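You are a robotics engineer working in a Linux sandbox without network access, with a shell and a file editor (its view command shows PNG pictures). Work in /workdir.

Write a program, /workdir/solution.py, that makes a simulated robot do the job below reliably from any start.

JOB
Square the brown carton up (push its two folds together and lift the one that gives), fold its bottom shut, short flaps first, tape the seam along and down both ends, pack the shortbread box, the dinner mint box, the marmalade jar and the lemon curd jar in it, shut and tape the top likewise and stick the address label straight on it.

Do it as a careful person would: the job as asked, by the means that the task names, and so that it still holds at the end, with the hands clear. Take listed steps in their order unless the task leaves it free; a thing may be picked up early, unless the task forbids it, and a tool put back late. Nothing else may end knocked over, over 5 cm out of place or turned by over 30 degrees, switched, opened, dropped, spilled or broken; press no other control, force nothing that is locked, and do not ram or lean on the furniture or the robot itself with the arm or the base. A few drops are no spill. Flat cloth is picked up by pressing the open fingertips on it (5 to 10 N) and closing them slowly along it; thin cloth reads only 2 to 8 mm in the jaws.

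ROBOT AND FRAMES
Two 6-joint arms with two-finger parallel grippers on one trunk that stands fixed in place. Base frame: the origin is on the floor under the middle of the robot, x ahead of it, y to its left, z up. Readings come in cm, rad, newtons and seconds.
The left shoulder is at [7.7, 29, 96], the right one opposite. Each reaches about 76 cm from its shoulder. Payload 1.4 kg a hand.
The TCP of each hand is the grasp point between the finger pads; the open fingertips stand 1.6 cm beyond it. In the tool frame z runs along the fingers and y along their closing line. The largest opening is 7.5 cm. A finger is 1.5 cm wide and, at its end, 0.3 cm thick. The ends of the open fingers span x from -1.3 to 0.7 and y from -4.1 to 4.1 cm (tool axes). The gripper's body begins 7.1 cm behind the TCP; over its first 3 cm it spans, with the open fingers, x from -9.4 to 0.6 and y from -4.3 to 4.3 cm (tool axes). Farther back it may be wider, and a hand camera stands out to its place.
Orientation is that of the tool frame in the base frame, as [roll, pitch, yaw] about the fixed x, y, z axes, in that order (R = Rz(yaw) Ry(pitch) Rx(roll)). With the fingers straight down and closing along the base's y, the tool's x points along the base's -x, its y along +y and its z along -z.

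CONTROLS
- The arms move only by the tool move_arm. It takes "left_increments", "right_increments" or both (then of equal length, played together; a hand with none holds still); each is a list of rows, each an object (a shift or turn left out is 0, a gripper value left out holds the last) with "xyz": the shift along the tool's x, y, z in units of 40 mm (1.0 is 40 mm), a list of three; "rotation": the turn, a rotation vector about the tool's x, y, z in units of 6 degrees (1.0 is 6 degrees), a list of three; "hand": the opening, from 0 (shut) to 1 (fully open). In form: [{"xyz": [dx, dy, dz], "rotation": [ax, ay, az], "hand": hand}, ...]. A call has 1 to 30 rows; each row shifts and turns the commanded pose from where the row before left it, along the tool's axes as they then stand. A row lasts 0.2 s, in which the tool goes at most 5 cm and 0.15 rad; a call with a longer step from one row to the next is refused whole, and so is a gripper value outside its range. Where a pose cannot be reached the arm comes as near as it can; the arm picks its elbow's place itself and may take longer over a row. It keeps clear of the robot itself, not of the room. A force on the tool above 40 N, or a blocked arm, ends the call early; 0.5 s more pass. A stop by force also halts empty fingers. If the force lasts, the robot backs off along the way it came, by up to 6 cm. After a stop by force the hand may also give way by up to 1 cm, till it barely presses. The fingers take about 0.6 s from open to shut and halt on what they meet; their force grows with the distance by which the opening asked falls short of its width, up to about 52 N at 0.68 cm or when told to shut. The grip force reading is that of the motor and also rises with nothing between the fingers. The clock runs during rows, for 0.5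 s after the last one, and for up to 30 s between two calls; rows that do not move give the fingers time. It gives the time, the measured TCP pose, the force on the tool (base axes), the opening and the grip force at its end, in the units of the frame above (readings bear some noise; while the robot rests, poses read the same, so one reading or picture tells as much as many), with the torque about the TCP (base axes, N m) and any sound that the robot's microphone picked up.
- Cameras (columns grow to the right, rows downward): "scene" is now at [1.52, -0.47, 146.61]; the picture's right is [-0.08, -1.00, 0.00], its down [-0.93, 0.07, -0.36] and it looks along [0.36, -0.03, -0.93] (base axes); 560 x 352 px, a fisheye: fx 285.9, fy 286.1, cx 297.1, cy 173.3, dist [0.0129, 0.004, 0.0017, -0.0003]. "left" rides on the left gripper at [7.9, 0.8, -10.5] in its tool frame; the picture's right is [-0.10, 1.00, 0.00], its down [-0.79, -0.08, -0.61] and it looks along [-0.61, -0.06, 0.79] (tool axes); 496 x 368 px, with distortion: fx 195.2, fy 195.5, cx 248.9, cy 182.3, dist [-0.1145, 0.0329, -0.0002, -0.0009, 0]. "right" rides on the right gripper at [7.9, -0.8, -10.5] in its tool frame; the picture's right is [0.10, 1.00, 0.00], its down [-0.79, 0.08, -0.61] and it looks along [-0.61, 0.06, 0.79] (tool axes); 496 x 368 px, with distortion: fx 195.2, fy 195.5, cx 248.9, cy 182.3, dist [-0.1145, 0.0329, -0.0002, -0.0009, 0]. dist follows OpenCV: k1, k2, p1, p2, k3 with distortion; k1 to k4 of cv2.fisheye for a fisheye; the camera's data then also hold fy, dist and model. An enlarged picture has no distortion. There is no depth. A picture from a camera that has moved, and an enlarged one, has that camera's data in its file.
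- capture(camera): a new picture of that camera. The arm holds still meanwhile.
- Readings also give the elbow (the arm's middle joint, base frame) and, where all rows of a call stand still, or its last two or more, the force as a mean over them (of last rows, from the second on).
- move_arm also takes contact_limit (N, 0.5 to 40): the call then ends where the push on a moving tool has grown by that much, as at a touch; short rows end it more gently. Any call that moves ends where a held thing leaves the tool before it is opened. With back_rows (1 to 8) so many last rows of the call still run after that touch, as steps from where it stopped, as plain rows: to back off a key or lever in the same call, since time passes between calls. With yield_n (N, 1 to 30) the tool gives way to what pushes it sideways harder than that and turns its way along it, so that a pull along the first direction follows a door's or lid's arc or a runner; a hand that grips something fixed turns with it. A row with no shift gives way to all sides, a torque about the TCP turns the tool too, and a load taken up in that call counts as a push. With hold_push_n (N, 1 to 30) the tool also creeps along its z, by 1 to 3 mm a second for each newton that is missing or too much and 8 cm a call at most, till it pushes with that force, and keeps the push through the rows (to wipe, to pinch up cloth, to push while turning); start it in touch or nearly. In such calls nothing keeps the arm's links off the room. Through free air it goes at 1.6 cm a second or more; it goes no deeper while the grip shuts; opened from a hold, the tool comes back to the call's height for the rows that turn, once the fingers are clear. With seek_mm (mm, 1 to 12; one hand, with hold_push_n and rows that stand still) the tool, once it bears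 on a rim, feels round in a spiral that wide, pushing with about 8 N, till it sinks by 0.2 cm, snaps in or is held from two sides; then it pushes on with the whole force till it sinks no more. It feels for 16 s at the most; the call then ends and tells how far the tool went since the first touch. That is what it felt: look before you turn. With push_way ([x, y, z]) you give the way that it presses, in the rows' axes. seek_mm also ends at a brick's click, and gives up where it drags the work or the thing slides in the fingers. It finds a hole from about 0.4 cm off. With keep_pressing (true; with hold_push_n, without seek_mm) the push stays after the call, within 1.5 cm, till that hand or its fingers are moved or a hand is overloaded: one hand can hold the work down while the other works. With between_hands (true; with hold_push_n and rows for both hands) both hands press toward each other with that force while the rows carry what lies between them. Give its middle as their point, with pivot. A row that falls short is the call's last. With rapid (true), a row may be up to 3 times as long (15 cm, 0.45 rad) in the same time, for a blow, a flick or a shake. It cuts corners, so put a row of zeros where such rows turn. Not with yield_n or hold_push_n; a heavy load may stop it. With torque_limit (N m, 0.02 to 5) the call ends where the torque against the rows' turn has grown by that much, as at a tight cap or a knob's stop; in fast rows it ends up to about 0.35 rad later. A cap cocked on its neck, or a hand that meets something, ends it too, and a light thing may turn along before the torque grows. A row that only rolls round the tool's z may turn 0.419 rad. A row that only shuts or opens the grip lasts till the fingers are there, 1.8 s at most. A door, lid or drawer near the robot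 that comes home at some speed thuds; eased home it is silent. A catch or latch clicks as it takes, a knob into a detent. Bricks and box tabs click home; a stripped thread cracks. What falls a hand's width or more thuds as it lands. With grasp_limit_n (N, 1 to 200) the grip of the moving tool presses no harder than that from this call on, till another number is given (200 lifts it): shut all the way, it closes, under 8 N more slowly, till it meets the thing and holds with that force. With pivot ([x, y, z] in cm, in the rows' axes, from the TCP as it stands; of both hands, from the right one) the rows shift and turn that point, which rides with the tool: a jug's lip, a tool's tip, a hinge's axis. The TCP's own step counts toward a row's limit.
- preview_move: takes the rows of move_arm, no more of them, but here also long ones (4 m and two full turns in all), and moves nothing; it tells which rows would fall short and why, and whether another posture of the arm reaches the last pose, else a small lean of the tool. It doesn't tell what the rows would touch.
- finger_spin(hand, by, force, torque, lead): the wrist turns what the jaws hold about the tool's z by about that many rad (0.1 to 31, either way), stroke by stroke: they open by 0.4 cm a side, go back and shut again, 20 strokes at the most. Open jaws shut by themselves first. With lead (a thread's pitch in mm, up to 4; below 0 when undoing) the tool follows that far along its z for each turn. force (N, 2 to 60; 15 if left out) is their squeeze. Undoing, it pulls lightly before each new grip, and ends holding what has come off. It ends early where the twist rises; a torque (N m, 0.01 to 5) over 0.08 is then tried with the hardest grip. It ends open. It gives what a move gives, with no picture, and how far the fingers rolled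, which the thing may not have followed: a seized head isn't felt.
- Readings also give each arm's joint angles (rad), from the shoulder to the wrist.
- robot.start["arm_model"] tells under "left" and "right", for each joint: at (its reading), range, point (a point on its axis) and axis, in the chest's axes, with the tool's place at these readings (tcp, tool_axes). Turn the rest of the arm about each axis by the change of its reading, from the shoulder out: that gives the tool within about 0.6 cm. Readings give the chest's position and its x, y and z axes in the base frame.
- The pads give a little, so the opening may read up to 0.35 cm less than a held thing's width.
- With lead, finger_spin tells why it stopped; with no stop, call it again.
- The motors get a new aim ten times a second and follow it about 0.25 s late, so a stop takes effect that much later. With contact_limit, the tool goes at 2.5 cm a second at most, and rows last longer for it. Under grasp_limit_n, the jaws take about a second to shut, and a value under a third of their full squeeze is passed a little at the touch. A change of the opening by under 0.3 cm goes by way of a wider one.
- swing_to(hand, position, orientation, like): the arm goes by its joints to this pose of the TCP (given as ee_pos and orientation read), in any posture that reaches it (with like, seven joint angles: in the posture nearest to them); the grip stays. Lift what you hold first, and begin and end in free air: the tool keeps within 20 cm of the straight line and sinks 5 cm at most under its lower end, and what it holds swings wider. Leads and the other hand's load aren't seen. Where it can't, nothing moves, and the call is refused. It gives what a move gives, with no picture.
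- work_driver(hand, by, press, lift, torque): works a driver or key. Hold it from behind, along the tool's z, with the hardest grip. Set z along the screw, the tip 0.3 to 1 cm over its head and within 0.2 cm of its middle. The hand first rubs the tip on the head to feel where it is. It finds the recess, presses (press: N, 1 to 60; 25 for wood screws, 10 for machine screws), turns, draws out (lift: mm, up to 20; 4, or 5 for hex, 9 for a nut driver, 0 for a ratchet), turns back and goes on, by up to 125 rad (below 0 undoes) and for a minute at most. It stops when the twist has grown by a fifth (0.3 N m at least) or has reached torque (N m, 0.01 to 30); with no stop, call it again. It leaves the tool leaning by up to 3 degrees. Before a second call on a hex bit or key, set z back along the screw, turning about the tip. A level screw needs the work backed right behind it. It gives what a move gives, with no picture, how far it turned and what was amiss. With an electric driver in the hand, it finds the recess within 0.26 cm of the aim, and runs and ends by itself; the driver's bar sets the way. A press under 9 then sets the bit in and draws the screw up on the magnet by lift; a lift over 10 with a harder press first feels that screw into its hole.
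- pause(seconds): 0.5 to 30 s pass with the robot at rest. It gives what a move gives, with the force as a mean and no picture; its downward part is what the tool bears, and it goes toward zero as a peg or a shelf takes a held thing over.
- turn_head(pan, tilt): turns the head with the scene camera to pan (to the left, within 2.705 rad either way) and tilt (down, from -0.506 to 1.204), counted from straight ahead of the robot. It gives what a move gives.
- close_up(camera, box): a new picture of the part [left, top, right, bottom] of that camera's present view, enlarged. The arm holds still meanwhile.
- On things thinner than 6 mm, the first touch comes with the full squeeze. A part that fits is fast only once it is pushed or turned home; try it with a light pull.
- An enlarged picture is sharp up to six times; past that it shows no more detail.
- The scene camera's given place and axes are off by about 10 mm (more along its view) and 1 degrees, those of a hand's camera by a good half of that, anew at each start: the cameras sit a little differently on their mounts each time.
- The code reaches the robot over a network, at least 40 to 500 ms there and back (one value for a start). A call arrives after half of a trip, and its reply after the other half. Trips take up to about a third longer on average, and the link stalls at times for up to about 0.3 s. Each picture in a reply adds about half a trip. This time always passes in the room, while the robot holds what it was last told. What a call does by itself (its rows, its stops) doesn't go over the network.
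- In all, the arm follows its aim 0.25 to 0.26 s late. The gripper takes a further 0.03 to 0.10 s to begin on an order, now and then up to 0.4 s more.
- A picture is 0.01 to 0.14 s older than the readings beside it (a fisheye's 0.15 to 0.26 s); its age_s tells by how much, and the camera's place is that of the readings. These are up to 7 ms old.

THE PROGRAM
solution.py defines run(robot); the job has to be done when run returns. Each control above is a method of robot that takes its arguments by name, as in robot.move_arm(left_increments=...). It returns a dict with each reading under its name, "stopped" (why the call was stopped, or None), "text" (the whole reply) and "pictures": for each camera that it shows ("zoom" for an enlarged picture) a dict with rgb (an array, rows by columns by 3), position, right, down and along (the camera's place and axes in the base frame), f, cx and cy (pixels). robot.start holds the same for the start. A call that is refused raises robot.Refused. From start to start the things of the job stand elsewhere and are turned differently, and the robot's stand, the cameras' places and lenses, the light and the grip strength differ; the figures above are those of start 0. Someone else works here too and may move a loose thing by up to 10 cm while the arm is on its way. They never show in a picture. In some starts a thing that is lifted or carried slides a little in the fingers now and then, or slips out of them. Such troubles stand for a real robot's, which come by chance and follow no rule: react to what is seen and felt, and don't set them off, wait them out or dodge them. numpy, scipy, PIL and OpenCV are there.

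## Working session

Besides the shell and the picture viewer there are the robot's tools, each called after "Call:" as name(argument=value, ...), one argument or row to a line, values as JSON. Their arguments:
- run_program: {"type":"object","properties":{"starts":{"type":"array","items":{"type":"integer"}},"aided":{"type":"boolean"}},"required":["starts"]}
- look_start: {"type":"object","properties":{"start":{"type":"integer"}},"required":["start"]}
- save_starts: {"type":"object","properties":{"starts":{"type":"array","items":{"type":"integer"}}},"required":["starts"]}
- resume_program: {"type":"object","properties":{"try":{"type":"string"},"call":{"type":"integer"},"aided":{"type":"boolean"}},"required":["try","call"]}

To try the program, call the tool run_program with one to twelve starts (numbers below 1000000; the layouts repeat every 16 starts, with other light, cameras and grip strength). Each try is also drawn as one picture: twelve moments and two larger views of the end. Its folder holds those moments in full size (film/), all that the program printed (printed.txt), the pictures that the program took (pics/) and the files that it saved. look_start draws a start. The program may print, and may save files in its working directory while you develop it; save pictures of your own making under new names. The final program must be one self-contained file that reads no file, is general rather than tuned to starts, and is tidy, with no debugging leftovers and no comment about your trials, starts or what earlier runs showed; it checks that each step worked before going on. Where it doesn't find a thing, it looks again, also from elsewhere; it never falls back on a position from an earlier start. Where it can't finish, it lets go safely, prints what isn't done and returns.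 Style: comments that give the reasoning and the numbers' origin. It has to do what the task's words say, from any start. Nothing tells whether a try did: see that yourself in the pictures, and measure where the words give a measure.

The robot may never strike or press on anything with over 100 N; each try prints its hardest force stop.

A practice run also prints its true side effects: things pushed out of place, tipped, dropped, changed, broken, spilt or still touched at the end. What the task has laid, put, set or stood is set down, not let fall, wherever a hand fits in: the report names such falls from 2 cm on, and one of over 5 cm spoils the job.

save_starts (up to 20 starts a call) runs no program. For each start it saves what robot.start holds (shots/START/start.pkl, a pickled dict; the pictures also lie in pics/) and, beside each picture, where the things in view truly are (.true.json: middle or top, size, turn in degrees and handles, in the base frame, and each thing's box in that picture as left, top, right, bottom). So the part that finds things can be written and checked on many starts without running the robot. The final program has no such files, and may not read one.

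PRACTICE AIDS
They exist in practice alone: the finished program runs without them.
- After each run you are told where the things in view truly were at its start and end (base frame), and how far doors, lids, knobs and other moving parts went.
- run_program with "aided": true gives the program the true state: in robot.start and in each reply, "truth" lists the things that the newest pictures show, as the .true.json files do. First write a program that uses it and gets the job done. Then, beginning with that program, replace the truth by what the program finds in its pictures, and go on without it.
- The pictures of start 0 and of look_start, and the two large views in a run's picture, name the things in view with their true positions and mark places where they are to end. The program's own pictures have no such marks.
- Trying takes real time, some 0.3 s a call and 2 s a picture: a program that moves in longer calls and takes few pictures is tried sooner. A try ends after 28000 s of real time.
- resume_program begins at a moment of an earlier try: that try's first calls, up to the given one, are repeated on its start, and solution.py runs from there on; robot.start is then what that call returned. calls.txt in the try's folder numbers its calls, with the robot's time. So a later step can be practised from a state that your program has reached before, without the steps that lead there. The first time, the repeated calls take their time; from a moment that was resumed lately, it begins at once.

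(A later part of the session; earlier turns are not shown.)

```bash
cd /workdir; ls s3 tools runs | head -120; wc -l s3/*.py; cat s3/f_job.py s3/run.py
```

```text
runs:
002_start1
003_start5
004_start5
005_start0
006_start6
007_start5
008_start6
009_start6
010_start13
011_start13
012_start0
013_start0
014_start0
015_start0
016_start0
017_start0
018_start0
019_start0
020_start0
021_start0
022_start0
023_start0
024_start0
025_start0
026_start0
027_start0
028_start0
029_start0
030_start0
031_start0
032_start0
033_start0
034_start0
035_start0
036_start0
037_start0
038_start0
039_start0
040_start0

s3:
a_geom.py
b_kin.py
c_motion.py
d_things.py
dev.py
e_truth.py
f_job.py
run.py

tools:
dry.py
dry2.py
dry3.py
kin_fit.py
last.sh
lay.py
mk.sh
mk2.sh
mk3.sh
rect.py
sheet.py
tab.py
tape2.py
tape3.py
two.sh
   79 s3/a_geom.py
  182 s3/b_kin.py
  147 s3/c_motion.py
   98 s3/d_things.py
   52 s3/dev.py
   42 s3/e_truth.py
  191 s3/f_job.py
    4 s3/run.py
  795 total


# ---------------------------------------------------------------- the job

class Job:
    def __init__(self, robot):
        self.b = Arms(robot)
        self.room = self.b.room
        self.eye = Eye(self.b)
        self.c = None

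    def place_carton(self, c):
        self.c = c
        self.room.drop('box')
        self.room.blocks.update(c.blocks())

    def see_carton(self, guess=None):
        self.place_carton(self.eye.carton(guess or self.c))
        return self.c

    def rest(self, hands=SIDE):
        """Hands up and to the sides, out of the head camera's view of the work."""
        self.b.travel({h: reach(h, V(30, 42 * SIDE[h], 102), camera_out(X, 35)) for h in hands}, 0)

    def survey(self):
        self.eye.table()
        self.place_carton(self.eye.flat_carton())
        self.eye.things()

    # ------------------------------------------------------------ squaring up

    def square(self):
        """Squeeze the flat carton's two folds between the fingertips and lift the right one along
        its arc. A crease gives back about 60 degrees, so the tube is bent on to 150."""
        b, c = self.b, self.c
        u = c.u
        fold = c.mid + u * LENGTH / 2 - c.across * WIDTH / 2 + u * 0.2
        fold[2] = TABLE + 0.3
        ends = {'left': fold, 'right': fold - u * (LENGTH + 0.4) + c.across * WIDTH}

        def pose(h, p, tilt=28):
            # The shut fingers are a wedge of 17 degrees a side, so at 28 only their tip meets the card.
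            return fit_pose(h, p, TIP, rot(c.n, SIDE[h] * tilt) @ frame(-Z, c.n))[0]

        b.travel({h: pose(h, p + SIDE[h] * u * 1.6 + Z * 5) for h, p in ends.items()}, 0)
        floor = dict.fromkeys(SIDE, 0.0)
        if c.angle < 10:
            # The folds are under 1 cm thick: feel the table beside them.
            b.move({h: [pose(h, V(*p[:2], TABLE - 1.2) + SIDE[h] * u * 1.6)] for h, p in ends.items()}, speed=8)
            floor = {h: b.point(h)[2] - TABLE for h in SIDE}
            ends['right'][2] = TABLE + 0.6
        ends = {h: p + Z * floor[h] for h, p in ends.items()}
        b.move({h: [pose(h, p + SIDE[h] * u * 1.2), pressing(h, pose(h, p), -SIDE[h] * u * 5)]
                for h, p in ends.items()}, speed=8)
        slid = sum(b.point(h) - p for h, p in ends.items()) @ u / 2
        span = (b.point('left') - b.point('right') - ends['left'] + ends['right']) @ u
        note('squeeze', floor, slid, span)
        fold = fold + u * slid
        # The bottom is slid 12 cm to the right on the way, so that the leaning tube stays over
        # the patch of table that the flat carton covered.
        room = 12 if c.angle < 10 else 0

        def stroke(a, squeeze, left=True):
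            base = fold - u * min(room, WIDTH * (1 - cos(a)))
            wall = Z * sin(a) - u * cos(a)
            low = base + Z * (floor['left'] + np.interp(a, (80, 100), (0, 0.5))) + u * span / 2
            high = base - u * (LENGTH + 0.4 + span / 2) + Z * floor['right'] + wall * np.interp(
                a, (25, 75, 100), (17, 15.5, 13))
            way = unit(low - high)
            # Past upright the right finger also bears down along the wall, to hold the tube still.
            down = -wall * np.interp(a, (90, 115), (0, 2.5)) if squeeze else ZERO
            if not left:
                way = cross(c.n, wall) * np.sign(cross(c.n, wall) @ u)
            q = {'right': pressing('right', pose('right', high), way * squeeze + down)}
            if left:
                q['left'] = pressing('left', pose('left', low, max(28, a - 66)), -way * squeeze)
            return q

        def play(keys, left=True, **options):
            poses = [stroke(a, f, left) for a, f in keys]
            b.move({h: [q[h] for q in poses] for h in poses[0]}, **options)
            note(keys[-1], b.point('left') - fold, b.point('right') - fold, state(b))

        if c.angle < 10:
            # Nearly flat, the squeeze has almost no leverage: it takes 26 N for the friction to lift the fold.
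            play([(2, 26)], speed=10)
            play([(6, 26), (13, 20), (25, 10)], speed=6)
            if b.point('right')[2] - floor['right'] < TABLE + 4:
                raise Failed('the fold did not rise')
        play([(a, 4 if a < 50 else 2.5) for a in (40, 55, 70, 85, 100, 118) if a > c.angle], speed=10)
        b.move({'right': [stroke(118, 3, False)['right']]})
        b.shift({'left': -b.pose('left')[1][:, 2] * 20}, speed=20)
        note(state(b))
        play([(130, 3), (140, 3), (148, 3)], False, speed=8, rest=10)
        play([(a, 0) for a in (135, 120, 105, 90, 75)], False, speed=10)
        b.shift({'right': -u * 4 + Z * 8})
        base = fold - u * (room + 0.2 + LENGTH / 2)
        self.see_carton(c.but(mid=V(*base[:2], LYING), angle=88))

    # ------------------------------------------------------------ carrying between both hands

    def clamp_poses(self, hand, keys, shift):
        """Postures that keep two open fingertips on an end wall through a row of carton poses.
        The hand may lean about the line through the tips, but not twist on the wall."""
        gauge = self.room.gauge(ignore=['box'])
        first, best = keys[0], (-9, None)
        for kind, tilts in ((camera_out, (58, 65, 72, 80)), (camera_in, (48, 42, 55, 65, 75))):
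            for twist in range(-80, 81, 5):
                worst, found = 9, []
                for c in keys:
                    turn = c.axes @ first.axes.T @ rot(first.u, twist)
                    tips = c.mid + SIDE[hand] * c.u * (LENGTH / 2 + CARD) + c.n * shift
                    options = []
                    for i, tilt in enumerate(tilts):
                        R = turn @ kind(-SIDE[hand] * first.u, tilt)
                        q, slack = solve(hand, tips - R @ TIP, R)
                        spare = min(slack.min(), 0.25)
                        if spare > max(best[0], 0):
                            spare = min(spare, gauge(spheres(hand, q, 7.5)).min() / 10)
                        options.append((spare - 0.005 * i, i, q))
                    spare, _, q = max(options)
                    worst = min(worst, spare - abs(twist) * 0.0003)
                    found.append(q)
                    if worst < best[0]:
                        break
                else:
                    best = (worst, found)
        return best

    def way(self, goal, lift):
        """Carton poses from here to the goal, its lowest corner `lift` above the table in between."""
        c = self.c.but(angle=90)
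        turn = rvec(goal.axes @ c.axes.T)
        n = max(2, int(max(norm(turn) / 0.27, norm(goal.mid - c.mid) / 5)) + 1)
        keys = [c.turned(rmat(turn * k / n), c.mid + (goal.mid - c.mid) * k / n) for k in range(n + 1)]
        if lift:
            keys = [c] + [k.but(mid=k.mid + Z * (TABLE + lift - k.corners()[:, 2].min())) for k in keys] + keys[-1:]
        return keys

    def carry(self, goals, lift, squeeze=10.0):
        """Take the carton between both hands to the first of the goals that the arms can manage."""
        b, best = self.b, None
        shift = 1.5 if self.c.mid[2] < TABLE + 6 and not lift else 0.0
        for goal in goals[:14]:
            keys = self.way(goal, lift)
            plan = {h: self.clamp_poses(h, keys[::-1][:1] and keys, shift) for h in SIDE}
            spare = min(p[0] for p in plan.values())
            note('carry', goal.mid, round(azimuth(goal.u)), [round(p[0], 2) for p in plan.values()])
            if best is None or spare > best[0]:
                best = (spare, keys, {h: p[1] for h, p in plan.items()})
            if spare > 0.1:
                break
        if best is None or best[0] < -0.05:
            raise Failed('the arms cannot turn the carton anywhere on the free table')
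        _, keys, q = best
        wide = 2.5 + abs(cos(self.c.angle)) * WIDTH / 2
        b.travel({h: offset(h, q[h][0], SIDE[h] * keys[0].u * wide) for h in SIDE}, 7.5)
        pressed = {h: [pressing(h, p, -SIDE[h] * c.u * squeeze) for p, c in zip(q[h], keys)] for h in SIDE}
        b.move({h: pressed[h][:1] for h in SIDE}, speed=7, rest=1)
        note('clamped', [b.point(h) - keys[0].mid for h in SIDE], state(b))
        b.move({h: pressed[h][1:] for h in SIDE}, speed=9)
        c = keys[-1]
        note('carried', [b.point(h) - c.mid for h in SIDE], state(b))
        held = (b.point('left') + b.point('right')) / 2 - c.n * shift
        if lift:
            b.move({h: [pressing(h, q[h][-1], -SIDE[h] * c.u * squeeze - Z * 3)] for h in SIDE}, speed=6)
        b.move({h: [q[h][-1], offset(h, q[h][-1], SIDE[h] * c.u * 3.5)] for h in SIDE}, speed=7)
        self.place_carton(c.but(mid=V(*held[:2], c.mid[2])))

    def spots(self, c, ideal, margin=2.0):
        """The carton posed like c on free patches of the table, nearest the ideal place first."""
        hull = cv2.convexHull(np.float32(c.corners()[:, :2] - c.mid[:2]))[:, 0]
        rim = np.vstack([np.linspace(a, b, 8) for a, b in zip(hull, np.roll(hull, 1, 0))])
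        body = np.vstack([np.c_[rim * k, np.full(len(rim), z), np.zeros(len(rim))]
                          for k in (1, 0.5) for z in (TABLE + 2, TABLE + 7.5)])
        gauge, found = self.room.gauge(ignore=['box', 'table']), []
        for x in np.arange(28, 56, 2.0):
            for y in np.arange(-30, 6, 3.0):
                if x + hull[:, 0].min() > self.eye.front - 1 and gauge(body + (x, y, 0, 0)).min() > margin:
                    found.append(c.but(mid=V(x, y, c.mid[2])))
        return sorted(found, key=lambda k: norm((k.mid[:2] - ideal) * (1.5, 1)))

    def quarter_turn(self, height):
        """Turn the carton a quarter about its long axis, its near side going up."""
        c = self.c.but(angle=90)
        goal = c.turned(rot(Z, 88 - azimuth(c.u)) @ rot(c.u, 90), V(0, 0, height))
        self.carry(self.spots(goal, V(36, -8)), 2.0)

    def to_work(self):
        c = self.c.but(angle=90)
        self.carry(self.spots(c.turned(rot(Z, 122 - azimuth(c.u)), c.mid), V(41, -12)), 0)
def run(robot):
    j=Job(Count(robot)); j.survey(); j.square(); save(j,'square')
    j.quarter_turn(ON_FLAPS); j.see_carton(); save(j,'stand')
    j.to_work(); j.see_carton(); save(j,'work')
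```

```bash
cd /workdir; cat s3/a_geom.py s3/b_kin.py s3/c_motion.py
```

```text
import math

import cv2
import numpy as np
from scipy.optimize import least_squares

# ---------------------------------------------------------------- geometry
# Lengths are in cm and forces in N. Angles are in degrees, except for joints.

X, Y, Z = np.eye(3)
I3 = np.eye(3)
ZERO = np.zeros(3)
norm = np.linalg.norm


def V(*a):
    return np.array(a, float)


def unit(v):
    return v / norm(v)


def cross(a, b):
    return V(a[1] * b[2] - a[2] * b[1], a[2] * b[0] - a[0] * b[2], a[0] * b[1] - a[1] * b[0])


def sin(a):
    return math.sin(math.radians(a))


def cos(a):
    return math.cos(math.radians(a))


def wrap(a, period=360):
    return (a + period / 2) % period - period / 2


def heading(a):
    """The level direction at azimuth a."""
    return V(cos(a), sin(a), 0)


def azimuth(v):
    return math.degrees(math.atan2(v[1], v[0]))


def rmat(v):
    """Rotation vector (rad) to matrix."""
    return cv2.Rodrigues(np.array(v, float))[0]


def rvec(R):
    """Matrix to rotation vector (rad), exact for small turns too."""
    v = V(R[2, 1] - R[1, 2], R[0, 2] - R[2, 0], R[1, 0] - R[0, 1]) / 2
    s, c = norm(v), (np.trace(R) - 1) / 2
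    if c < -0.99:
        return cv2.Rodrigues(R)[0].ravel()
    return v * (math.atan2(s, c) / s if s > 1e-9 else 1.0)


def rot(axis, a):
    return rmat(unit(axis) * math.radians(a))


def frame(z, x):
    """The axes with the given z, and x as near the given one as can be."""
    z = unit(z)
    x = unit(x - z * (x @ z))
    return np.column_stack([x, cross(z, x), z])


DOWN = frame(-Z, -X)


class Failed(Exception):
    """A step could not be done."""


# ---------------------------------------------------------------- the arms' model
# Link lengths and joint ranges are those of robot.start["arm_model"]. Its third
# joint is fixed, which leaves six: pan, three pitches, wrist yaw and roll.

SIDE = {'left': 1, 'right': -1}
OTHER = {'left': 'right', 'right': 'left'}
LOW = V(-2.583, -1.536, 0.035, -1.536, 0.035, -2.059)
HIGH = V(3.019, 2.059, 3.054, 1.536, 3.107, 2.059)
UPPER, FORE, CRANK = 26.4, math.hypot(24.5, 6), math.atan2(6, 24.5)
WRIST = V(-4.4, 0, -16.63)          # where the yaw and roll axes meet, in tool axes
SPRING = V(80, 80, 80, 10, 10, 10)  # N m per rad by which a joint lags its command
TIP = V(0, 0, 1.5)


def solve(hand, p, R):
    """Joint angles for a TCP pose, and how far each is from its limit (rad, below 0 if past)."""
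    s = SIDE[hand]
    w = p + R @ WRIST - V(6, 30 * s, 96)
    pan = math.atan2(w[1], w[0])
    ca, sa = math.cos(pan), math.sin(pan)
    (xx, _, zx), (xy, _, zy), (xz, _, zz) = ca * R[0] + sa * R[1], ca * R[1] - sa * R[0], R[2]
    yaw, pitch = math.asin(max(-1, min(1, zy))), math.atan2(-zx, -zz)
    ct, st, cb, sb = math.cos(pitch), math.sin(pitch), math.cos(yaw), math.sin(yaw)
    roll = math.atan2(-(st * sb * xx + cb * xy + ct * sb * xz), st * xz - ct * xx)
    r, h = math.hypot(w[0], w[1]) - 2 + 7.4 * st, w[2] + 7.4 * ct
    d = math.hypot(r, h)
    bend = math.acos(max(-1, min(1, (d * d - UPPER ** 2 - FORE ** 2) / (2 * UPPER * FORE))))
    lift = math.atan2(r, h) - math.atan2(FORE * math.sin(bend), UPPER + FORE * math.cos(bend))
    elbow = bend + CRANK
    wrist = (pitch - lift - elbow) % (2 * math.pi) - math.pi
    q = V(-s * pan, lift, elbow, wrist, math.pi / 2 + s * yaw, s * roll)
    slack = np.minimum(q - LOW, HIGH - q)
    slack[2] = min(HIGH[2] - elbow, (UPPER + FORE - d) / 8)  # the straight elbow is a limit too
    return q, slack


def links(hand, q):
    """Shoulder, elbow and wrist-pitch points, the last link's axes, and the TCP pose."""
    s = SIDE[hand]
    R = rmat((0, 0, -s * q[0]))
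    shoulder = V(6, 30 * s, 96) + 2 * R[:, 0]
    elbow = shoulder + UPPER * (R @ V(math.sin(q[1]), 0, math.cos(q[1])))
    knuckle = elbow + R @ rmat((0, q[1] + q[2] - math.pi / 2, 0)) @ V(24.5, 0, 6)
    link = R @ rmat((0, q[1] + q[2] + q[3] - math.pi, 0))
    R = link @ rmat((s * (q[4] - math.pi / 2), 0, 0)) @ rmat((0, 0, s * q[5])) @ DOWN
    return shoulder, elbow, knuckle, link, knuckle - 7.4 * link[:, 2] - R @ WRIST, R


def tool_pose(hand, q):
    return links(hand, q)[4:]


def jacobian(hand, q):
    """Tool shift (m) and turn (rad) per rad of each joint."""
    p, R = tool_pose(hand, q)
    moved = [tool_pose(hand, q + 1e-5 * e) for e in np.eye(6)]
    return np.array([np.r_[(p2 - p) / 100, rvec(R2 @ R.T)] for p2, R2 in moved]).T / 1e-5


def deflection(hand, q, force, at=TIP, torque=ZERO):
    """The joints are springs: so far they must be told beyond q to exert a force at a tool point."""
    arm = tool_pose(hand, q)[1] @ at / 100
    return jacobian(hand, q).T @ np.r_[force, torque + cross(arm, force)] / SPRING


# The gripper as spheres (x, y, z, radius) in tool axes. A finger is a triangular plate: its
# edge on the camera's side is straight, the other slopes back to a heel. It thickens outward
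# from 0.3 cm at the tip to 2.8 cm at its root.
FINGER_XZ = [(0.4, 1.3), (-0.5, 1.3), (0.3, 0), (-1.5, 0.1), (0.1, -1.4), (-2.4, -1.1), (-1.2, -2.4),
             (-0.2, -3), (-3.5, -2.5), (-2.4, -3.9), (-4.6, -3.9), (-0.6, -4.7), (-6, -5.4),
             (-0.8, -6.2), (-3.2, -6), (-8.1, -6.4)]
FINGER = np.array([(x, r, z, r) for x, z in FINGER_XZ for r in [0.15 + 0.16 * (1.6 - z)]])
PALM = np.array([(x, y, -8.3, 1.3) for x in (-8.2, -5.7, -3.1, -0.6) for y in (-3.1, -1, 1, 3.1)]
                + [(-4.4, 0, z, 3) for z in (-10.8, -13, -15)]
                + [(x, 0, -12, 0.7) for x in (-0.5, 1, 2.5, 4, 5.5)] + [(8.3, 0, -11.6, 2.1)])
N_FINGER = 2 * len(FINGER)


def spheres(hand, q, gap, load=None):
    """The whole arm as spheres in the base frame, the fingers first."""
    shoulder, elbow, knuckle, link, p, R = links(hand, q)
    finger = FINGER + (0, gap / 2, 0, 0)
    tool = np.vstack([finger, finger * (1, -1, 1, 1), PALM] + ([] if load is None else [load]))
    tool[:, :3] = p + tool[:, :3] @ R.T
    wrist = knuckle + np.array([(0, 0, 0), (0, 0, -5), (3.5, 0, -5), (6.5, 0, -5)]) @ link.T
    fore = elbow + np.outer(np.linspace(0, 0.85, 7), knuckle - elbow)
    upper = shoulder + np.outer(np.linspace(0.4, 0.85, 4), elbow - shoulder)
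    return np.vstack([tool, np.c_[np.vstack([wrist, fore, upper]), np.full(15, 4.0)]])


class Room:
    """Named blocks (middle, axes, size) that the arms keep clear of."""

    def __init__(self):
        # The robot's own deck and the pole that carries its head.
        self.blocks = {'deck': (V(4.5, 0, 84), I3, V(24, 86, 10)), 'pole': (V(-4, 0, 120), I3, V(6, 6, 70))}

    def put(self, name, middle, axes, size):
        self.blocks[name] = (middle, axes, V(*size))

    def drop(self, prefix):
        self.blocks = {k: v for k, v in self.blocks.items() if not k.startswith(prefix)}

    def gauge(self, touch=(), ignore=(), others=None):
        """A function that gives each sphere's clearance. Fingers may meet the blocks in touch."""
        names = [k for k in self.blocks if not k.startswith(tuple(ignore))]
        middle, axes, size = (np.array([self.blocks[k][i] for k in names]) for i in range(3))
        free = np.array([k.startswith(tuple(touch)) for k in names])

        def clearance(s):
            d = np.abs((s[None, :, :3] - middle[:, None]) @ axes) - size[:, None] / 2
            d = norm(np.maximum(d, 0), axis=2) + np.minimum(d.max(2), 0)
            d[free, :N_FINGER] = 99
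            d = d.min(0)
            if others is not None:
                d = np.minimum(d, (norm(s[:, None, :3] - others[:, :3], axis=2) - others[:, 3]).min(1))
            return d - s[:, 3]
        return clearance


def fit_pose(hand, point, at, R0, gauge=None, gap=0.0, weight=I3, room=1.0, spare=0.12, load=None):
    """The joint angles that put the tool point `at` on `point`, turned as near R0 as the joint
    limits (with `spare` rad left) and the obstacles (with `room` cm left) allow. `weight` says
    how much a turn about each of its rows counts. Also returns the worst shortfall."""
    def state(v):
        R = rmat(v) @ R0
        q, slack = solve(hand, point - R @ at, R)
        short = [10 * np.maximum(0, spare - slack)]
        if gauge:
            short.append(np.maximum(0, room - gauge(spheres(hand, q, gap, load))))
        return q, np.concatenate(short)

    q, short = state(ZERO)
    if short.max() > 0:
        v = least_squares(lambda v: np.r_[weight @ v, 4 * state(v)[1]], ZERO, max_nfev=40, xtol=1e-4).x
        q, short = state(v)
    return q, short.max()


def find_path(hand, q0, q1, gauge, gap, load=None, room=2.0):
    """Way points in joint space from q0 to q1: straight if that is free, else by two random
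    trees, shortened afterwards. A sphere that is nearer than `room` to something at either end
    may stay that near."""
    def clear(q):
        return gauge(spheres(hand, q, gap, load))

    c0, c1 = clear(q0), clear(q1)

    def free(q):
        near = [np.where(c < room, c - 0.25, room) + max(0, 6 * norm(q - e) - 2) for c, e in ((c0, q0), (c1, q1))]
        return q[2] > CRANK + 0.2 and np.all(clear(q) >= np.minimum(room, np.minimum(*near)))

    def edge(a, b):
        n = int(np.abs((b - a) * V(50, 50, 45, 28, 22, 14)).sum() / 2) + 2
        order = sorted(range(1, n), key=lambda k: -(k & -k))
        return all(free(a + (b - a) * k / n) for k in order)

    if edge(q0, q1):
        return [q1]
    rng = np.random.default_rng(0)
    trees = [[[q0]], [[q1]]]
    for k in range(1500):
        mine, theirs = trees[k % 2], trees[1 - k % 2]
        aim = np.clip(q0 + (q1 - q0) * rng.random() + rng.normal(0, 0.25 + k / 1500, 6), LOW + 0.1, HIGH - 0.1)
        branch = min(mine, key=lambda b: norm(b[-1] - aim))
        q = branch[-1] + (aim - branch[-1]) * min(1, rng.uniform(0.15, 0.7) / norm(aim - branch[-1]))
        if not (free(q) and edge(branch[-1], q)):
            continue
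        mine.append(branch + [q])
        for meet in sorted(theirs, key=lambda b: norm(b[-1] - q))[:2]:
            if edge(q, meet[-1]):
                path = mine[-1] + meet[::-1]
                path = path[::-1] if k % 2 else path
                for _ in range(40):
                    u, v = sorted(rng.uniform(0, len(path) - 1, 2))
                    a, b = (path[int(w)] + (path[int(w) + 1] - path[int(w)]) * (w % 1) for w in (u, v))
                    if int(u) < int(v) and edge(a, b):
                        path = path[:int(u) + 1] + [a, b] + path[int(v) + 1:]
                return path[1:]
    raise Failed(f'no free way for the {hand} arm')


# ---------------------------------------------------------------- moving

class Stopped(Failed):
    """A move ended early."""


class Arms:
    """Both arms: what they read, what they were last told, and how to move them."""

    def __init__(self, robot):
        self.robot = robot
        self.last = robot.start
        self.room = Room()
        self.told = {h: self.joints(h) for h in SIDE}
        self.load = {h: None for h in SIDE}  # spheres of what a hand carries, in tool axes

    def pose(self, hand):
        r, p, y = self.last[hand + '_orientation']
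        return V(*self.last[hand + '_ee_pos']), rmat(y * Z) @ rmat(p * Y) @ rmat(r * X)

    def point(self, hand, at=TIP):
        p, R = self.pose(hand)
        return p + R @ at

    def joints(self, hand):
        return solve(hand, *self.pose(hand))[0]

    def gap(self, hand):
        return self.last[hand + '_finger_gap']

    def gauge(self, hand, touch=(), ignore=(), other=None):
        """Clearance from the room and from the other arm (as it stands, or at the joints given)."""
        o = OTHER[hand]
        q = self.joints(o) if other is None else other
        return self.room.gauge(touch, ignore, spheres(o, q, self.gap(o), self.load[o]))

    def move(self, ways, gaps=None, speed=15.0, rest=0, **options):
        """Play joint way points, {hand: [q, ...]}, with the hands in step, at a speed in cm/s.
        `gaps` gives finger openings in cm, {way point: opening}, each set as the hands leave for
        that way point (or after the last). `rest` rows at the end let things settle."""
        poses = {h: [tool_pose(h, self.told[h])] for h in ways}
        here = {h: self.told[h] for h in ways}
        first_row = [0]
        step, turn = min(4.6, speed / 5), min(0.14, max(0.04, speed / 110))
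        for k in range(max(len(w) for w in ways.values())):
            there = {h: w[min(k, len(w) - 1)] for h, w in ways.items()}
            n = 1
            while True:
                leg = {h: [tool_pose(h, here[h] + (there[h] - here[h]) * i / n) for i in range(n + 1)] for h in ways}
                worst = max(max(norm(b[0] - a[0]) / step, norm(rvec(a[1].T @ b[1])) / turn)
                            for v in leg.values() for a, b in zip(v, v[1:]))
                if worst <= 1:
                    break
                n = max(n + 1, int(n * worst))
            for h in ways:
                poses[h] += leg[h][1:]
            here = there
            first_row.append(first_row[-1] + n)
        rows = {}
        for h, v in poses.items():
            v = v + v[-1:] * rest
            rows[h] = [{'xyz': (R.T @ (p2 - p) / 4).tolist(), 'rotation': (np.degrees(rvec(R.T @ R2)) / 6).tolist()}
                       for (p, R), (p2, R2) in zip(v, v[1:])]
            for k, gap in (gaps or {}).items():
                rows[h][first_row[k]]['hand'] = min(1.0, gap / 7.5)
        for i in range(0, len(rows[h]), 30):
            self.last = self.robot.move_arm(**{h + '_increments': r[i:i + 30] for h, r in rows.items()}, **options)
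            if self.last['stopped'] or 'short by' in self.last['text'] or 'out of reach' in self.last['text']:
                # After a stop the robot aims both arms at where they stand.
                for h in SIDE if self.last['stopped'] else ways:
                    self.told[h] = self.joints(h)
                raise Stopped(self.last['stopped'] or 'a pose is out of reach')
        self.told.update(here)

    def grip(self, hand, gap, **options):
        self.move({hand: [self.told[hand]]}, {0: gap}, rest=2, **options)

    def shift(self, shifts, **options):
        """Move hands straight on, {hand: vector}, from where they stand, which lets off any push."""
        self.move({h: line(h, self.joints(h), by) for h, by in shifts.items()}, **options)

    def travel(self, goals, gap=None, touch=(), ignore=(), speed=23.0):
        """Go to postures, {hand: q}, round whatever is in the way. Fingers that are to narrow do
        so at the start; those that are to widen do so at the end."""
        def path(h, other):
            return find_path(h, self.told[h], goals[h], self.gauge(h, touch, ignore, other), self.gap(h), self.load[h])

        def go(ways):
            n = max(len(w) for w in ways.values())
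            gaps = {} if gap is None else {0: min(gap, *map(self.gap, ways)), n: gap}
            self.move(ways, gaps, speed, rest=0 if gap is None else 1 + 2 * (gap > gaps[0] + 0.5))

        if len(goals) == 2:
            ways = {h: path(h, goals[OTHER[h]]) for h in goals}
            if self.apart(ways):
                return go(ways)
        # One at a time, first the hand whose goal is further from the other arm.
        for h in sorted(goals, key=lambda h: -self.gauge(h, ignore=tuple(self.room.blocks)[1:])(
                spheres(h, goals[h], self.gap(h))).min()):
            go({h: path(h, None)})

    def apart(self, ways):
        """Whether the arms stay 3.5 cm apart when both ways are played in step."""
        for k in np.arange(0, max(len(w) for w in ways.values()), 0.1):
            a, b = (spheres(h, w[0] + (w[1] - w[0]) * (k % 1), self.gap(h), self.load[h]) for h in ways
                    for w in [([self.told[h]] + ways[h] + ways[h][-1:] * 99)[int(k):]])
            if (norm(a[:, None, :3] - b[:, :3], axis=2) - a[:, 3:] - b[:, 3]).min() < 3.5:
                return False
        return True


def reach(hand, p, R, at=ZERO):
    """Joints for a pose of a tool point, leaning the tool where a joint would hit its limit."""
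    q, short = fit_pose(hand, p + R @ (TIP - at), TIP, R, spare=0.05)
    if short > 0.3:
        raise Failed(f'the {hand} arm cannot reach {np.round(p)}')
    return q


def offset(hand, q, by):
    p, R = tool_pose(hand, q)
    return reach(hand, p + by, R)


def line(hand, q, by):
    """Way points that take the tool straight on from the pose at q."""
    n = int(norm(by) / 3) + 1
    return [offset(hand, q, by * k / n) for k in range(1, n + 1)]


def camera_in(way, tilt):
    """Fingers tilted from straight down toward a level direction, the camera on that side."""
    return frame(way * sin(tilt) - Z * cos(tilt), way * cos(tilt) + Z * sin(tilt))


def camera_out(way, tilt):
    """The same with the camera on the other side."""
    return camera_in(way, tilt) @ rot(Z, 180)


def pressing(hand, q, force, at=TIP, torque=ZERO):
    """The command that holds the arm at q while it exerts a force."""
    q = np.clip(q + deflection(hand, q, force, at, torque), LOW + 0.03, HIGH - 0.03)
    q[2] = max(q[2], CRANK + 0.12)
    return q
```

```bash
cd /workdir; cat s3/d_things.py s3/dev.py s3/e_truth.py; cat tools/mk3.sh tools/dry3.py tools/last.sh
```

```text
# ---------------------------------------------------------------- the things

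TABLE = 74.0
LENGTH, WIDTH, HEIGHT = 24.0, 17.0, 10.0  # the carton, between its creases
FLAP, CARD = 8.5, 0.3
PANELS = ('left', 'right', 'far', 'near')
SHUT = dict.fromkeys(PANELS, 90.0)
LYING, ON_FLAPS, ON_BOTTOM = TABLE + 8.8, TABLE + 13.6, TABLE + 5.3  # height of its middle


class Carton:
    """The carton as a tube with a middle, a long axis u (toward its left end) and an axis n toward
    the flaps being worked on. `angle` is that of its corners (0 flat, 90 square). `flaps` are the
    angles of the four flaps at n (0 in line with their walls, 90 shut); `taped` says whether
    those at the other end are shut."""

    def __init__(self, mid, u, n, angle=90.0, flaps=None, taped=False):
        self.mid, self.u, self.n, self.angle, self.taped = mid, u, n, angle, taped
        self.flaps = flaps or dict.fromkeys(PANELS, 0.0)
        self.w = cross(u, n)
        self.across = self.w * sin(angle) - u * cos(angle)  # along the end walls
        self.axes = np.column_stack([u, -self.w, n])

    def but(self, **changes):
        now = {k: getattr(self, k) for k in ('mid', 'u', 'n', 'angle', 'taped')}
        flaps = {k: changes.pop(k, a) for k, a in self.flaps.items()}
        return Carton(**{**now, 'flaps': flaps, **changes})

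    def turned(self, R, mid):
        return self.but(mid=mid, u=R @ self.u, n=R @ self.n)

    def at(self, u=0.0, w=0.0, z=0.0):
        """A point counted from the middle of the rim."""
        return self.mid + self.u * u + self.w * w + self.n * (HEIGHT / 2 + z)

    def wall(self, k):
        """Middle, outward normal and length of a wall."""
        s = 1 if k in ('left', 'far') else -1
        if k in SIDE:
            return self.mid + s * self.u * LENGTH / 2, s * cross(self.n, self.across), WIDTH
        return self.mid + s * self.across * WIDTH / 2, s * self.w, LENGTH

    def out(self, k):
        return self.wall(k)[1]

    def flap(self, k, a):
        """Hinge, direction and outward normal of a flap at angle a. The long flaps hinge 0.4 cm
        higher, so that they lie on the short ones."""
        mid, out, _ = self.wall(k)
        hinge = mid + self.n * (HEIGHT / 2 + (0 if k in SIDE else 0.4))
        return hinge, self.n * cos(a) - out * sin(a), out * cos(a) + self.n * sin(a)

    def blocks(self):
        """Walls and flaps as thin blocks."""
        found = {}
        for k in PANELS:
            mid, out, length = self.wall(k)
            side, under = cross(self.n, out), 0 if self.taped else FLAP
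            found['box wall ' + k] = (mid + out * CARD / 2 - self.n * under / 2, np.column_stack([self.n, side, -out]),
                                      V(HEIGHT + under + 0.3, length + CARD, CARD))
            hinge, along, normal = self.flap(k, self.flaps[k])
            found['box flap ' + k] = (hinge + along * FLAP / 2 + normal * CARD / 2,
                                      np.column_stack([along, side, -normal]),
                                      V(FLAP, length - (0.6 if k in SIDE else 0), CARD))
        if self.taped:
            found['box floor'] = (self.mid - self.n * HEIGHT / 2, self.axes, V(LENGTH, WIDTH, 0.6))
        return found

    def corners(self):
        return np.vstack([corners(*block) for block in self.blocks().values()])


def corners(mid, axes, size):
    return mid + (np.array([(i, j, k) for i in (-1, 1) for j in (-1, 1) for k in (-1, 1)]) * size / 2) @ axes.T


GOODS = {'shortbread box': V(11, 5, 3.6), 'dinner mint box': V(9, 4.5, 3),
         'marmalade jar': V(5.2, 5.2, 6), 'lemon curd jar': V(5.2, 5.2, 6)}

# The tape gun's frame has its origin in the roller, x from the handle toward the roller, y toward
# the side of the tape roll, and z up as it lies on its side. Spheres are (x, y, z, radius).
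GUN_Z, ROLLER_R, GUN_WEIGHT, GUN_MASS_AT = TABLE + 2.9, 1.25, 4.4, V(-9.6, 4.5, 0)
GUN_MIDDLE, GUN_GRIP = V(-14.1, 5, 0), V(-21, 3.3, -0.5)
GUN = np.array([(0, 0, z, ROLLER_R) for z in (-1.5, 0, 1.5)] + [(-1.7, 2.2, z, 0.5) for z in (-2, 0, 2)]
               + [(-10.6 + 3.2 * cos(a), 5.7 + 3.2 * sin(a), 0, 2.7) for a in range(0, 360, 45)]
               + [(x, 3.3, 0, 1.4) for x in (-18, -21, -24, -26.5, -28.2)]
               + [(x, 0, -2.5, 0.4) for x in (-4, -8, -12, -16)])


def gun_blocks(roller, R):
    return {'gun body': (roller + R @ V(-7.5, 5, 0), R, V(17.5, 12.5, 5.8)),
            'gun handle': (roller + R @ V(-23, 3.3, 0), R, V(13, 3, 3))}


def carried(balls, origin, R):
    return np.c_[origin + balls[:, :3] @ R.T, balls[:, 3]]


# ---------------------------------------------------------------- dev only
import pickle, builtins, glob, time, os, json
np.set_printoptions(precision=1,suppress=True,linewidth=220,legacy='1.25')
_LOG=None
def note(*a):
    global _LOG
    if _LOG is None: _LOG=open('log.txt','w')
    builtins.print(*[round(x,2) if isinstance(x,float) else x for x in a],file=_LOG,flush=True)
class Count:
    def __init__(s,r): s._r=r; s.calls=0; s.start=r.start; s.Refused=r.Refused; s.truth={t['name']:t for t in r.start.get('truth',[])}; s.now=dict(s.truth); s.shots=[]
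    def __getattr__(s,k):
        if k.startswith('_'): raise AttributeError(k)
        f=getattr(s._r,k)
        def g(**a):
            s.calls+=1; r=f(**a)
            if 'truth' in r: s.now={t['name']:t for t in r['truth']}; s.truth.update(s.now)
            if r.get('stopped'): note('STOP',s.calls,r['stopped'][:110])
            if r.get('heard'): note('  heard',s.calls,r['heard'])
            for l in r.get('text','').split('\n'):
                if 'short by' in l or 'out of reach' in l: note('  !!',s.calls,l[:250])
            return r
        return g
def _dump(o): return {k:(('obj',type(x).__name__,_dump(x)) if type(x).__module__==__name__ and not isinstance(x,Count) and k!='b' else _plain(x)) for k,x in o.__dict__.items() if k not in('robot','b','room','eye')}
def _plain(x): return x
def _load(o,d):
    for k,x in d.items():
        if isinstance(x,tuple) and len(x)==3 and isinstance(x[0],str) and x[0]=='obj': v=globals()[x[1]].__new__(globals()[x[1]]); _load(v,x[2]); x=v
        o.__dict__[k]=x
def save(j,name):
    r=j.b.robot; pickle.dump((r.calls,r.truth,r.now,_dump(j),_dump(j.b),_dump(j.eye),j.room.blocks),open(f'ck_{name}.pkl','wb')); note('== ckpt',name,'call',r.calls,'t',j.b.last['time'])
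def restore(robot,run,name):
    n,tr,now,dj,db,de,bl=pickle.load(open(glob.glob(f'/workdir/runs/{run}*/ck_{name}.pkl')[0],'rb'))
    r=Count(robot); r.calls=n; r.truth=tr; r.now=now
    if os.environ.get('DRY'): robot.st=dict(db['last'])
    r.start=db['last']; j=Job(r); _load(j,dj); _load(j.b,db); _load(j.eye,de); j.room.blocks=bl; return j
def state(b):
    t=b.robot.now; g=lambda k:t.get('brown carton '+k,{}).get('now',np.nan); c=t.get('brown carton',{})
    return f"| C{c.get('centre')} y{c.get('yaw')} t{c.get('tilt')} wall {g('left wall'):.0f} bot "+' '.join(f"{g(k+' bottom flap'):.0f}" for k in('left','right','front','back'))+' top '+' '.join(f"{g(k+' top flap'):.0f}" for k in('left','right','front','back'))
def whois(b,h,q,gap,**k):
    s=spheres(h,q,gap,b.load[h]); best=[]
    for n in b.room.blocks:
        if n.startswith(tuple(k.get('ignore',()))): continue
        r=Room(); r.blocks={n:b.room.blocks[n]}; d=r.gauge(k.get('touch',()))(s); best.append((round(d.min(),1),n,int(d.argmin())))
    o=OTHER[h]; t=spheres(o,k.get('other',b.joints(o)),b.gap(o),b.load[o]); d=norm(s[:,None,:3]-t[:,:3],axis=2)-t[:,3]-s[:,3:]
    best.append((round(d.min(),1),'arm',int(np.unravel_index(d.argmin(),d.shape)[0])))
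    return sorted(best,key=lambda x:x[0])[:2]
def dproject(c,P):
    d=np.atleast_2d(P)-c['position']; x,y,z=d@c['right'],d@c['down'],d@c['along']; k=c.get('dist')
    r=np.hypot(x,y)+1e-12; t=np.arctan2(r,z); s=t*(1+k[0]*t**2+k[1]*t**4+k[2]*t**6+k[3]*t**8)/r
    return np.column_stack([c['cx']+c['f']*x*s,c['cy']+c['fy']*y*s])[0]
DRY=bool(os.environ.get('DRY'))
class Eye:
    def __init__(s,b): s.b=b; s.room=b.room; s.goods={}
    def snap(s,tag,P=None,size=50,camera='scene'):
        r=s.b.robot
        if P is None: pic=r.capture(camera=camera)['pictures'][camera]
        else:
            c=s.scene; u,v=dproject(c,np.asarray(P,float)); w=size/2/norm(P-c['position'])*c['f']; H,W=c['rgb'].shape[:2]
            pic=r.close_up(camera='scene',box=[int(max(0,u-w)),int(max(0,v-w)),int(min(W,u+w)),int(min(H,v+w))])['pictures']['zoom']
        if not DRY: pickle.dump((pic,r.now,{k:v for k,v in s.b.last.items() if k not in('pictures','truth')},s.room.blocks),open(f'shot_{r.calls:03d}_{tag}.pkl','wb'))
        return pic
    def table(s):
        s.b.last=s.b.robot.turn_head(pan=-.15,tilt=1.1); s.scene=s.snap('all'); t=s.b.robot.truth
        d=t.get('microwave timer dial',t.get('microwave power dial')); o=V(d['centre'][0]-58,d['centre'][1]-46.6,0); r=s.room; s.front=30+o[0]
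        r.put('table',o+V(60,-9,69),I3,(60,102,10)); r.put('wall',o+V(50,-66,100),I3,(110,10,100)); r.put('wall 2',o+V(75,62,100),I3,(34,36,60)); r.put('wall 3',o+V(84,0,95),I3,(8,100,60)); s.o=o
    def flat_carton(s):
        w=s.b.robot.truth['brown carton inside']; n=-heading(w['yaw']+90); u=cross(n,Z)
        return Carton(V(*w['top'][:2],TABLE+.6)-4.5*n-8.5*u,u,n,2.)
    def things(s):
        T=s.b.robot.truth
        for n,size in GOODS.items():
            t=T[n]; s.room.put(n,V(*t['centre']),rot(Z,t['yaw']),size)
        t=T['address label']; R=rot(Z,t['yaw']+90); s.room.put('dispenser',V(*t['centre'][:2],77.7)+R@V(2,0,0),R,(15,13,7.6))
        if 'red tape gun' not in T: T['red tape gun']={'centre':s.o+V(51.4,-41.6,76.9),'yaw':10}
        s.room.blocks.update(gun_blocks(*s.gun()))
    def gun(s):
        t=s.b.robot.truth['red tape gun']; R=rot(Z,t['yaw']); return V(*t['centre'])-R@GUN_MIDDLE,R
    def carton(s,g):
        s.snap('carton',g.mid,52)
        if DRY: return g
        T=s.b.robot.now; nm={'left':'brown carton left wall','right':'brown carton right wall','A':'brown carton','B':'brown carton back wall'}
        P={k:V(*T[n]['centre']) for k,n in nm.items() if n in T}
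        a=T.get(nm['left'],T.get(nm['right'],{})).get('now',180-T.get(nm['B'],{}).get('now',90))
        def make(v): return g.turned(rot(Z,v[2]),g.mid+V(v[0],v[1],v[3])).but(angle=a if not g.taped else 90.)
        def f(v):
            c=make(v); W=[c.wall(k)[0]+c.out(k)*.17 for k in PANELS]
            return np.concatenate([min((w-p for w in (W[:2] if k in SIDE else W[2:])),key=norm) for k,p in P.items()]+[v*.003])
        r=least_squares(f,np.zeros(4)); c=make(r.x); end='top' if g.taped else 'bottom'
        for k in PANELS:
            h=c.flap(k,0)[0]; cand=[t for n,t in T.items() if end+' flap' in n and norm(V(*t['pivot'])-h)<3]
            if cand: c.flaps[k]=cand[0]['now']
        note('  see',c.mid,round(azimuth(c.u),1),round(a),'off',r.x,'res',round(np.abs(r.fun).max(),2),len(P),[round(x) for x in c.flaps.values()]); return c
#!/bin/bash
cd /workdir; cat s3/a_geom.py s3/b_kin.py s3/c_motion.py s3/d_things.py s3/dev.py s3/${EYE:-e_truth}.py s3/f_job.py s3/g_*.py s3/run.py 2>/dev/null > solution.py; python3 -m py_compile solution.py
# dry run: perfect arm, no world; only checks reach and syntax
import sys,pickle,importlib.util,numpy as np,os
os.environ["DRY"]="1"; os.chdir('/workdir/tmp')
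sp=importlib.util.spec_from_file_location('sol','/workdir/solution.py'); S=importlib.util.module_from_spec(sp); sp.loader.exec_module(S)
from scipy.spatial.transform import Rotation as Ro
_rpy=lambda o: Ro.from_euler('xyz',o).as_matrix()
class Fake:
    class Refused(Exception): pass
    def __init__(s,n):
        s.start=pickle.load(open(f'/workdir/shots/{n}/start.pkl','rb')); s.st=dict(s.start); s.t=0; s.calls=0
        import json
        s.st['truth']=s.start['truth']=json.load(open(f'/workdir/shots/{n}/pics/000_scene.true.json'))['things']
    def rep(s): s.calls+=1; s.st['time']=round(s.t,1); s.st['text']=''; s.st['stopped']=None; return dict(s.st)
    def move_arm(s,**k):
        for h in('left','right'):
            p=np.array(s.st[h+'_ee_pos']);R=_rpy(s.st[h+'_orientation'])
            rows=k.get(h+'_increments',[])
            for r in rows:
                assert np.linalg.norm(r.get('xyz',[0]))*4<=5.001 and np.linalg.norm(r.get('rotation',[0]))*np.radians(6)<=.1501
                p=p+R@np.array(r.get('xyz',[0,0,0]))*4; R=R@Ro.from_rotvec(np.array(r.get('rotation',[0,0,0]))*np.radians(6)).as_matrix()
            s.st[h+'_ee_pos']=p.tolist(); s.st[h+'_orientation']=Ro.from_matrix(R).as_euler('xyz').tolist()
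            for r in rows:
                if 'hand' in r: s.st[h+'_finger_gap']=r['hand']*7.5
            if rows: n=len(rows); s.st[h+'_joint angles']=np.insert(S.solve(h,p,R)[0],2,0).tolist()
        s.t+=n*.2+.8; return s.rep()
    def swing_to(s,hand,position,orientation,like=None):
        s.st[hand+'_ee_pos']=position; s.st[hand+'_orientation']=orientation; assert S.margin(hand,np.array(position),_rpy(orientation))>0; return s.rep()
    def turn_head(s,**k): return s.rep()
    def pause(s,**k): return s.rep()
    def capture(s,camera): return {'pictures':{camera:s.start['pictures'][camera]},'truth':s.st['truth']}
    def close_up(s,camera,box): return {'pictures':{'zoom':s.start['pictures'][camera]},'truth':s.st['truth']}
f=Fake(int(sys.argv[1]))
S.run(f); print('dry ok',round(f.t),'s',f.calls,'calls')
#!/bin/bash
# last.sh [n zooms] [cols] [size]
cd /workdir; d=$(ls -d runs/* | tail -1); cut -c1-${W:-200} $d/log.txt | sed 's/np.float64//g;s/np.int64//g' | tail -${T:-80}; python3 tools/sheet.py ${d:5:3} ${P:-zoom} ${2:-3} ${3:-500} -${1:-3}; date
```

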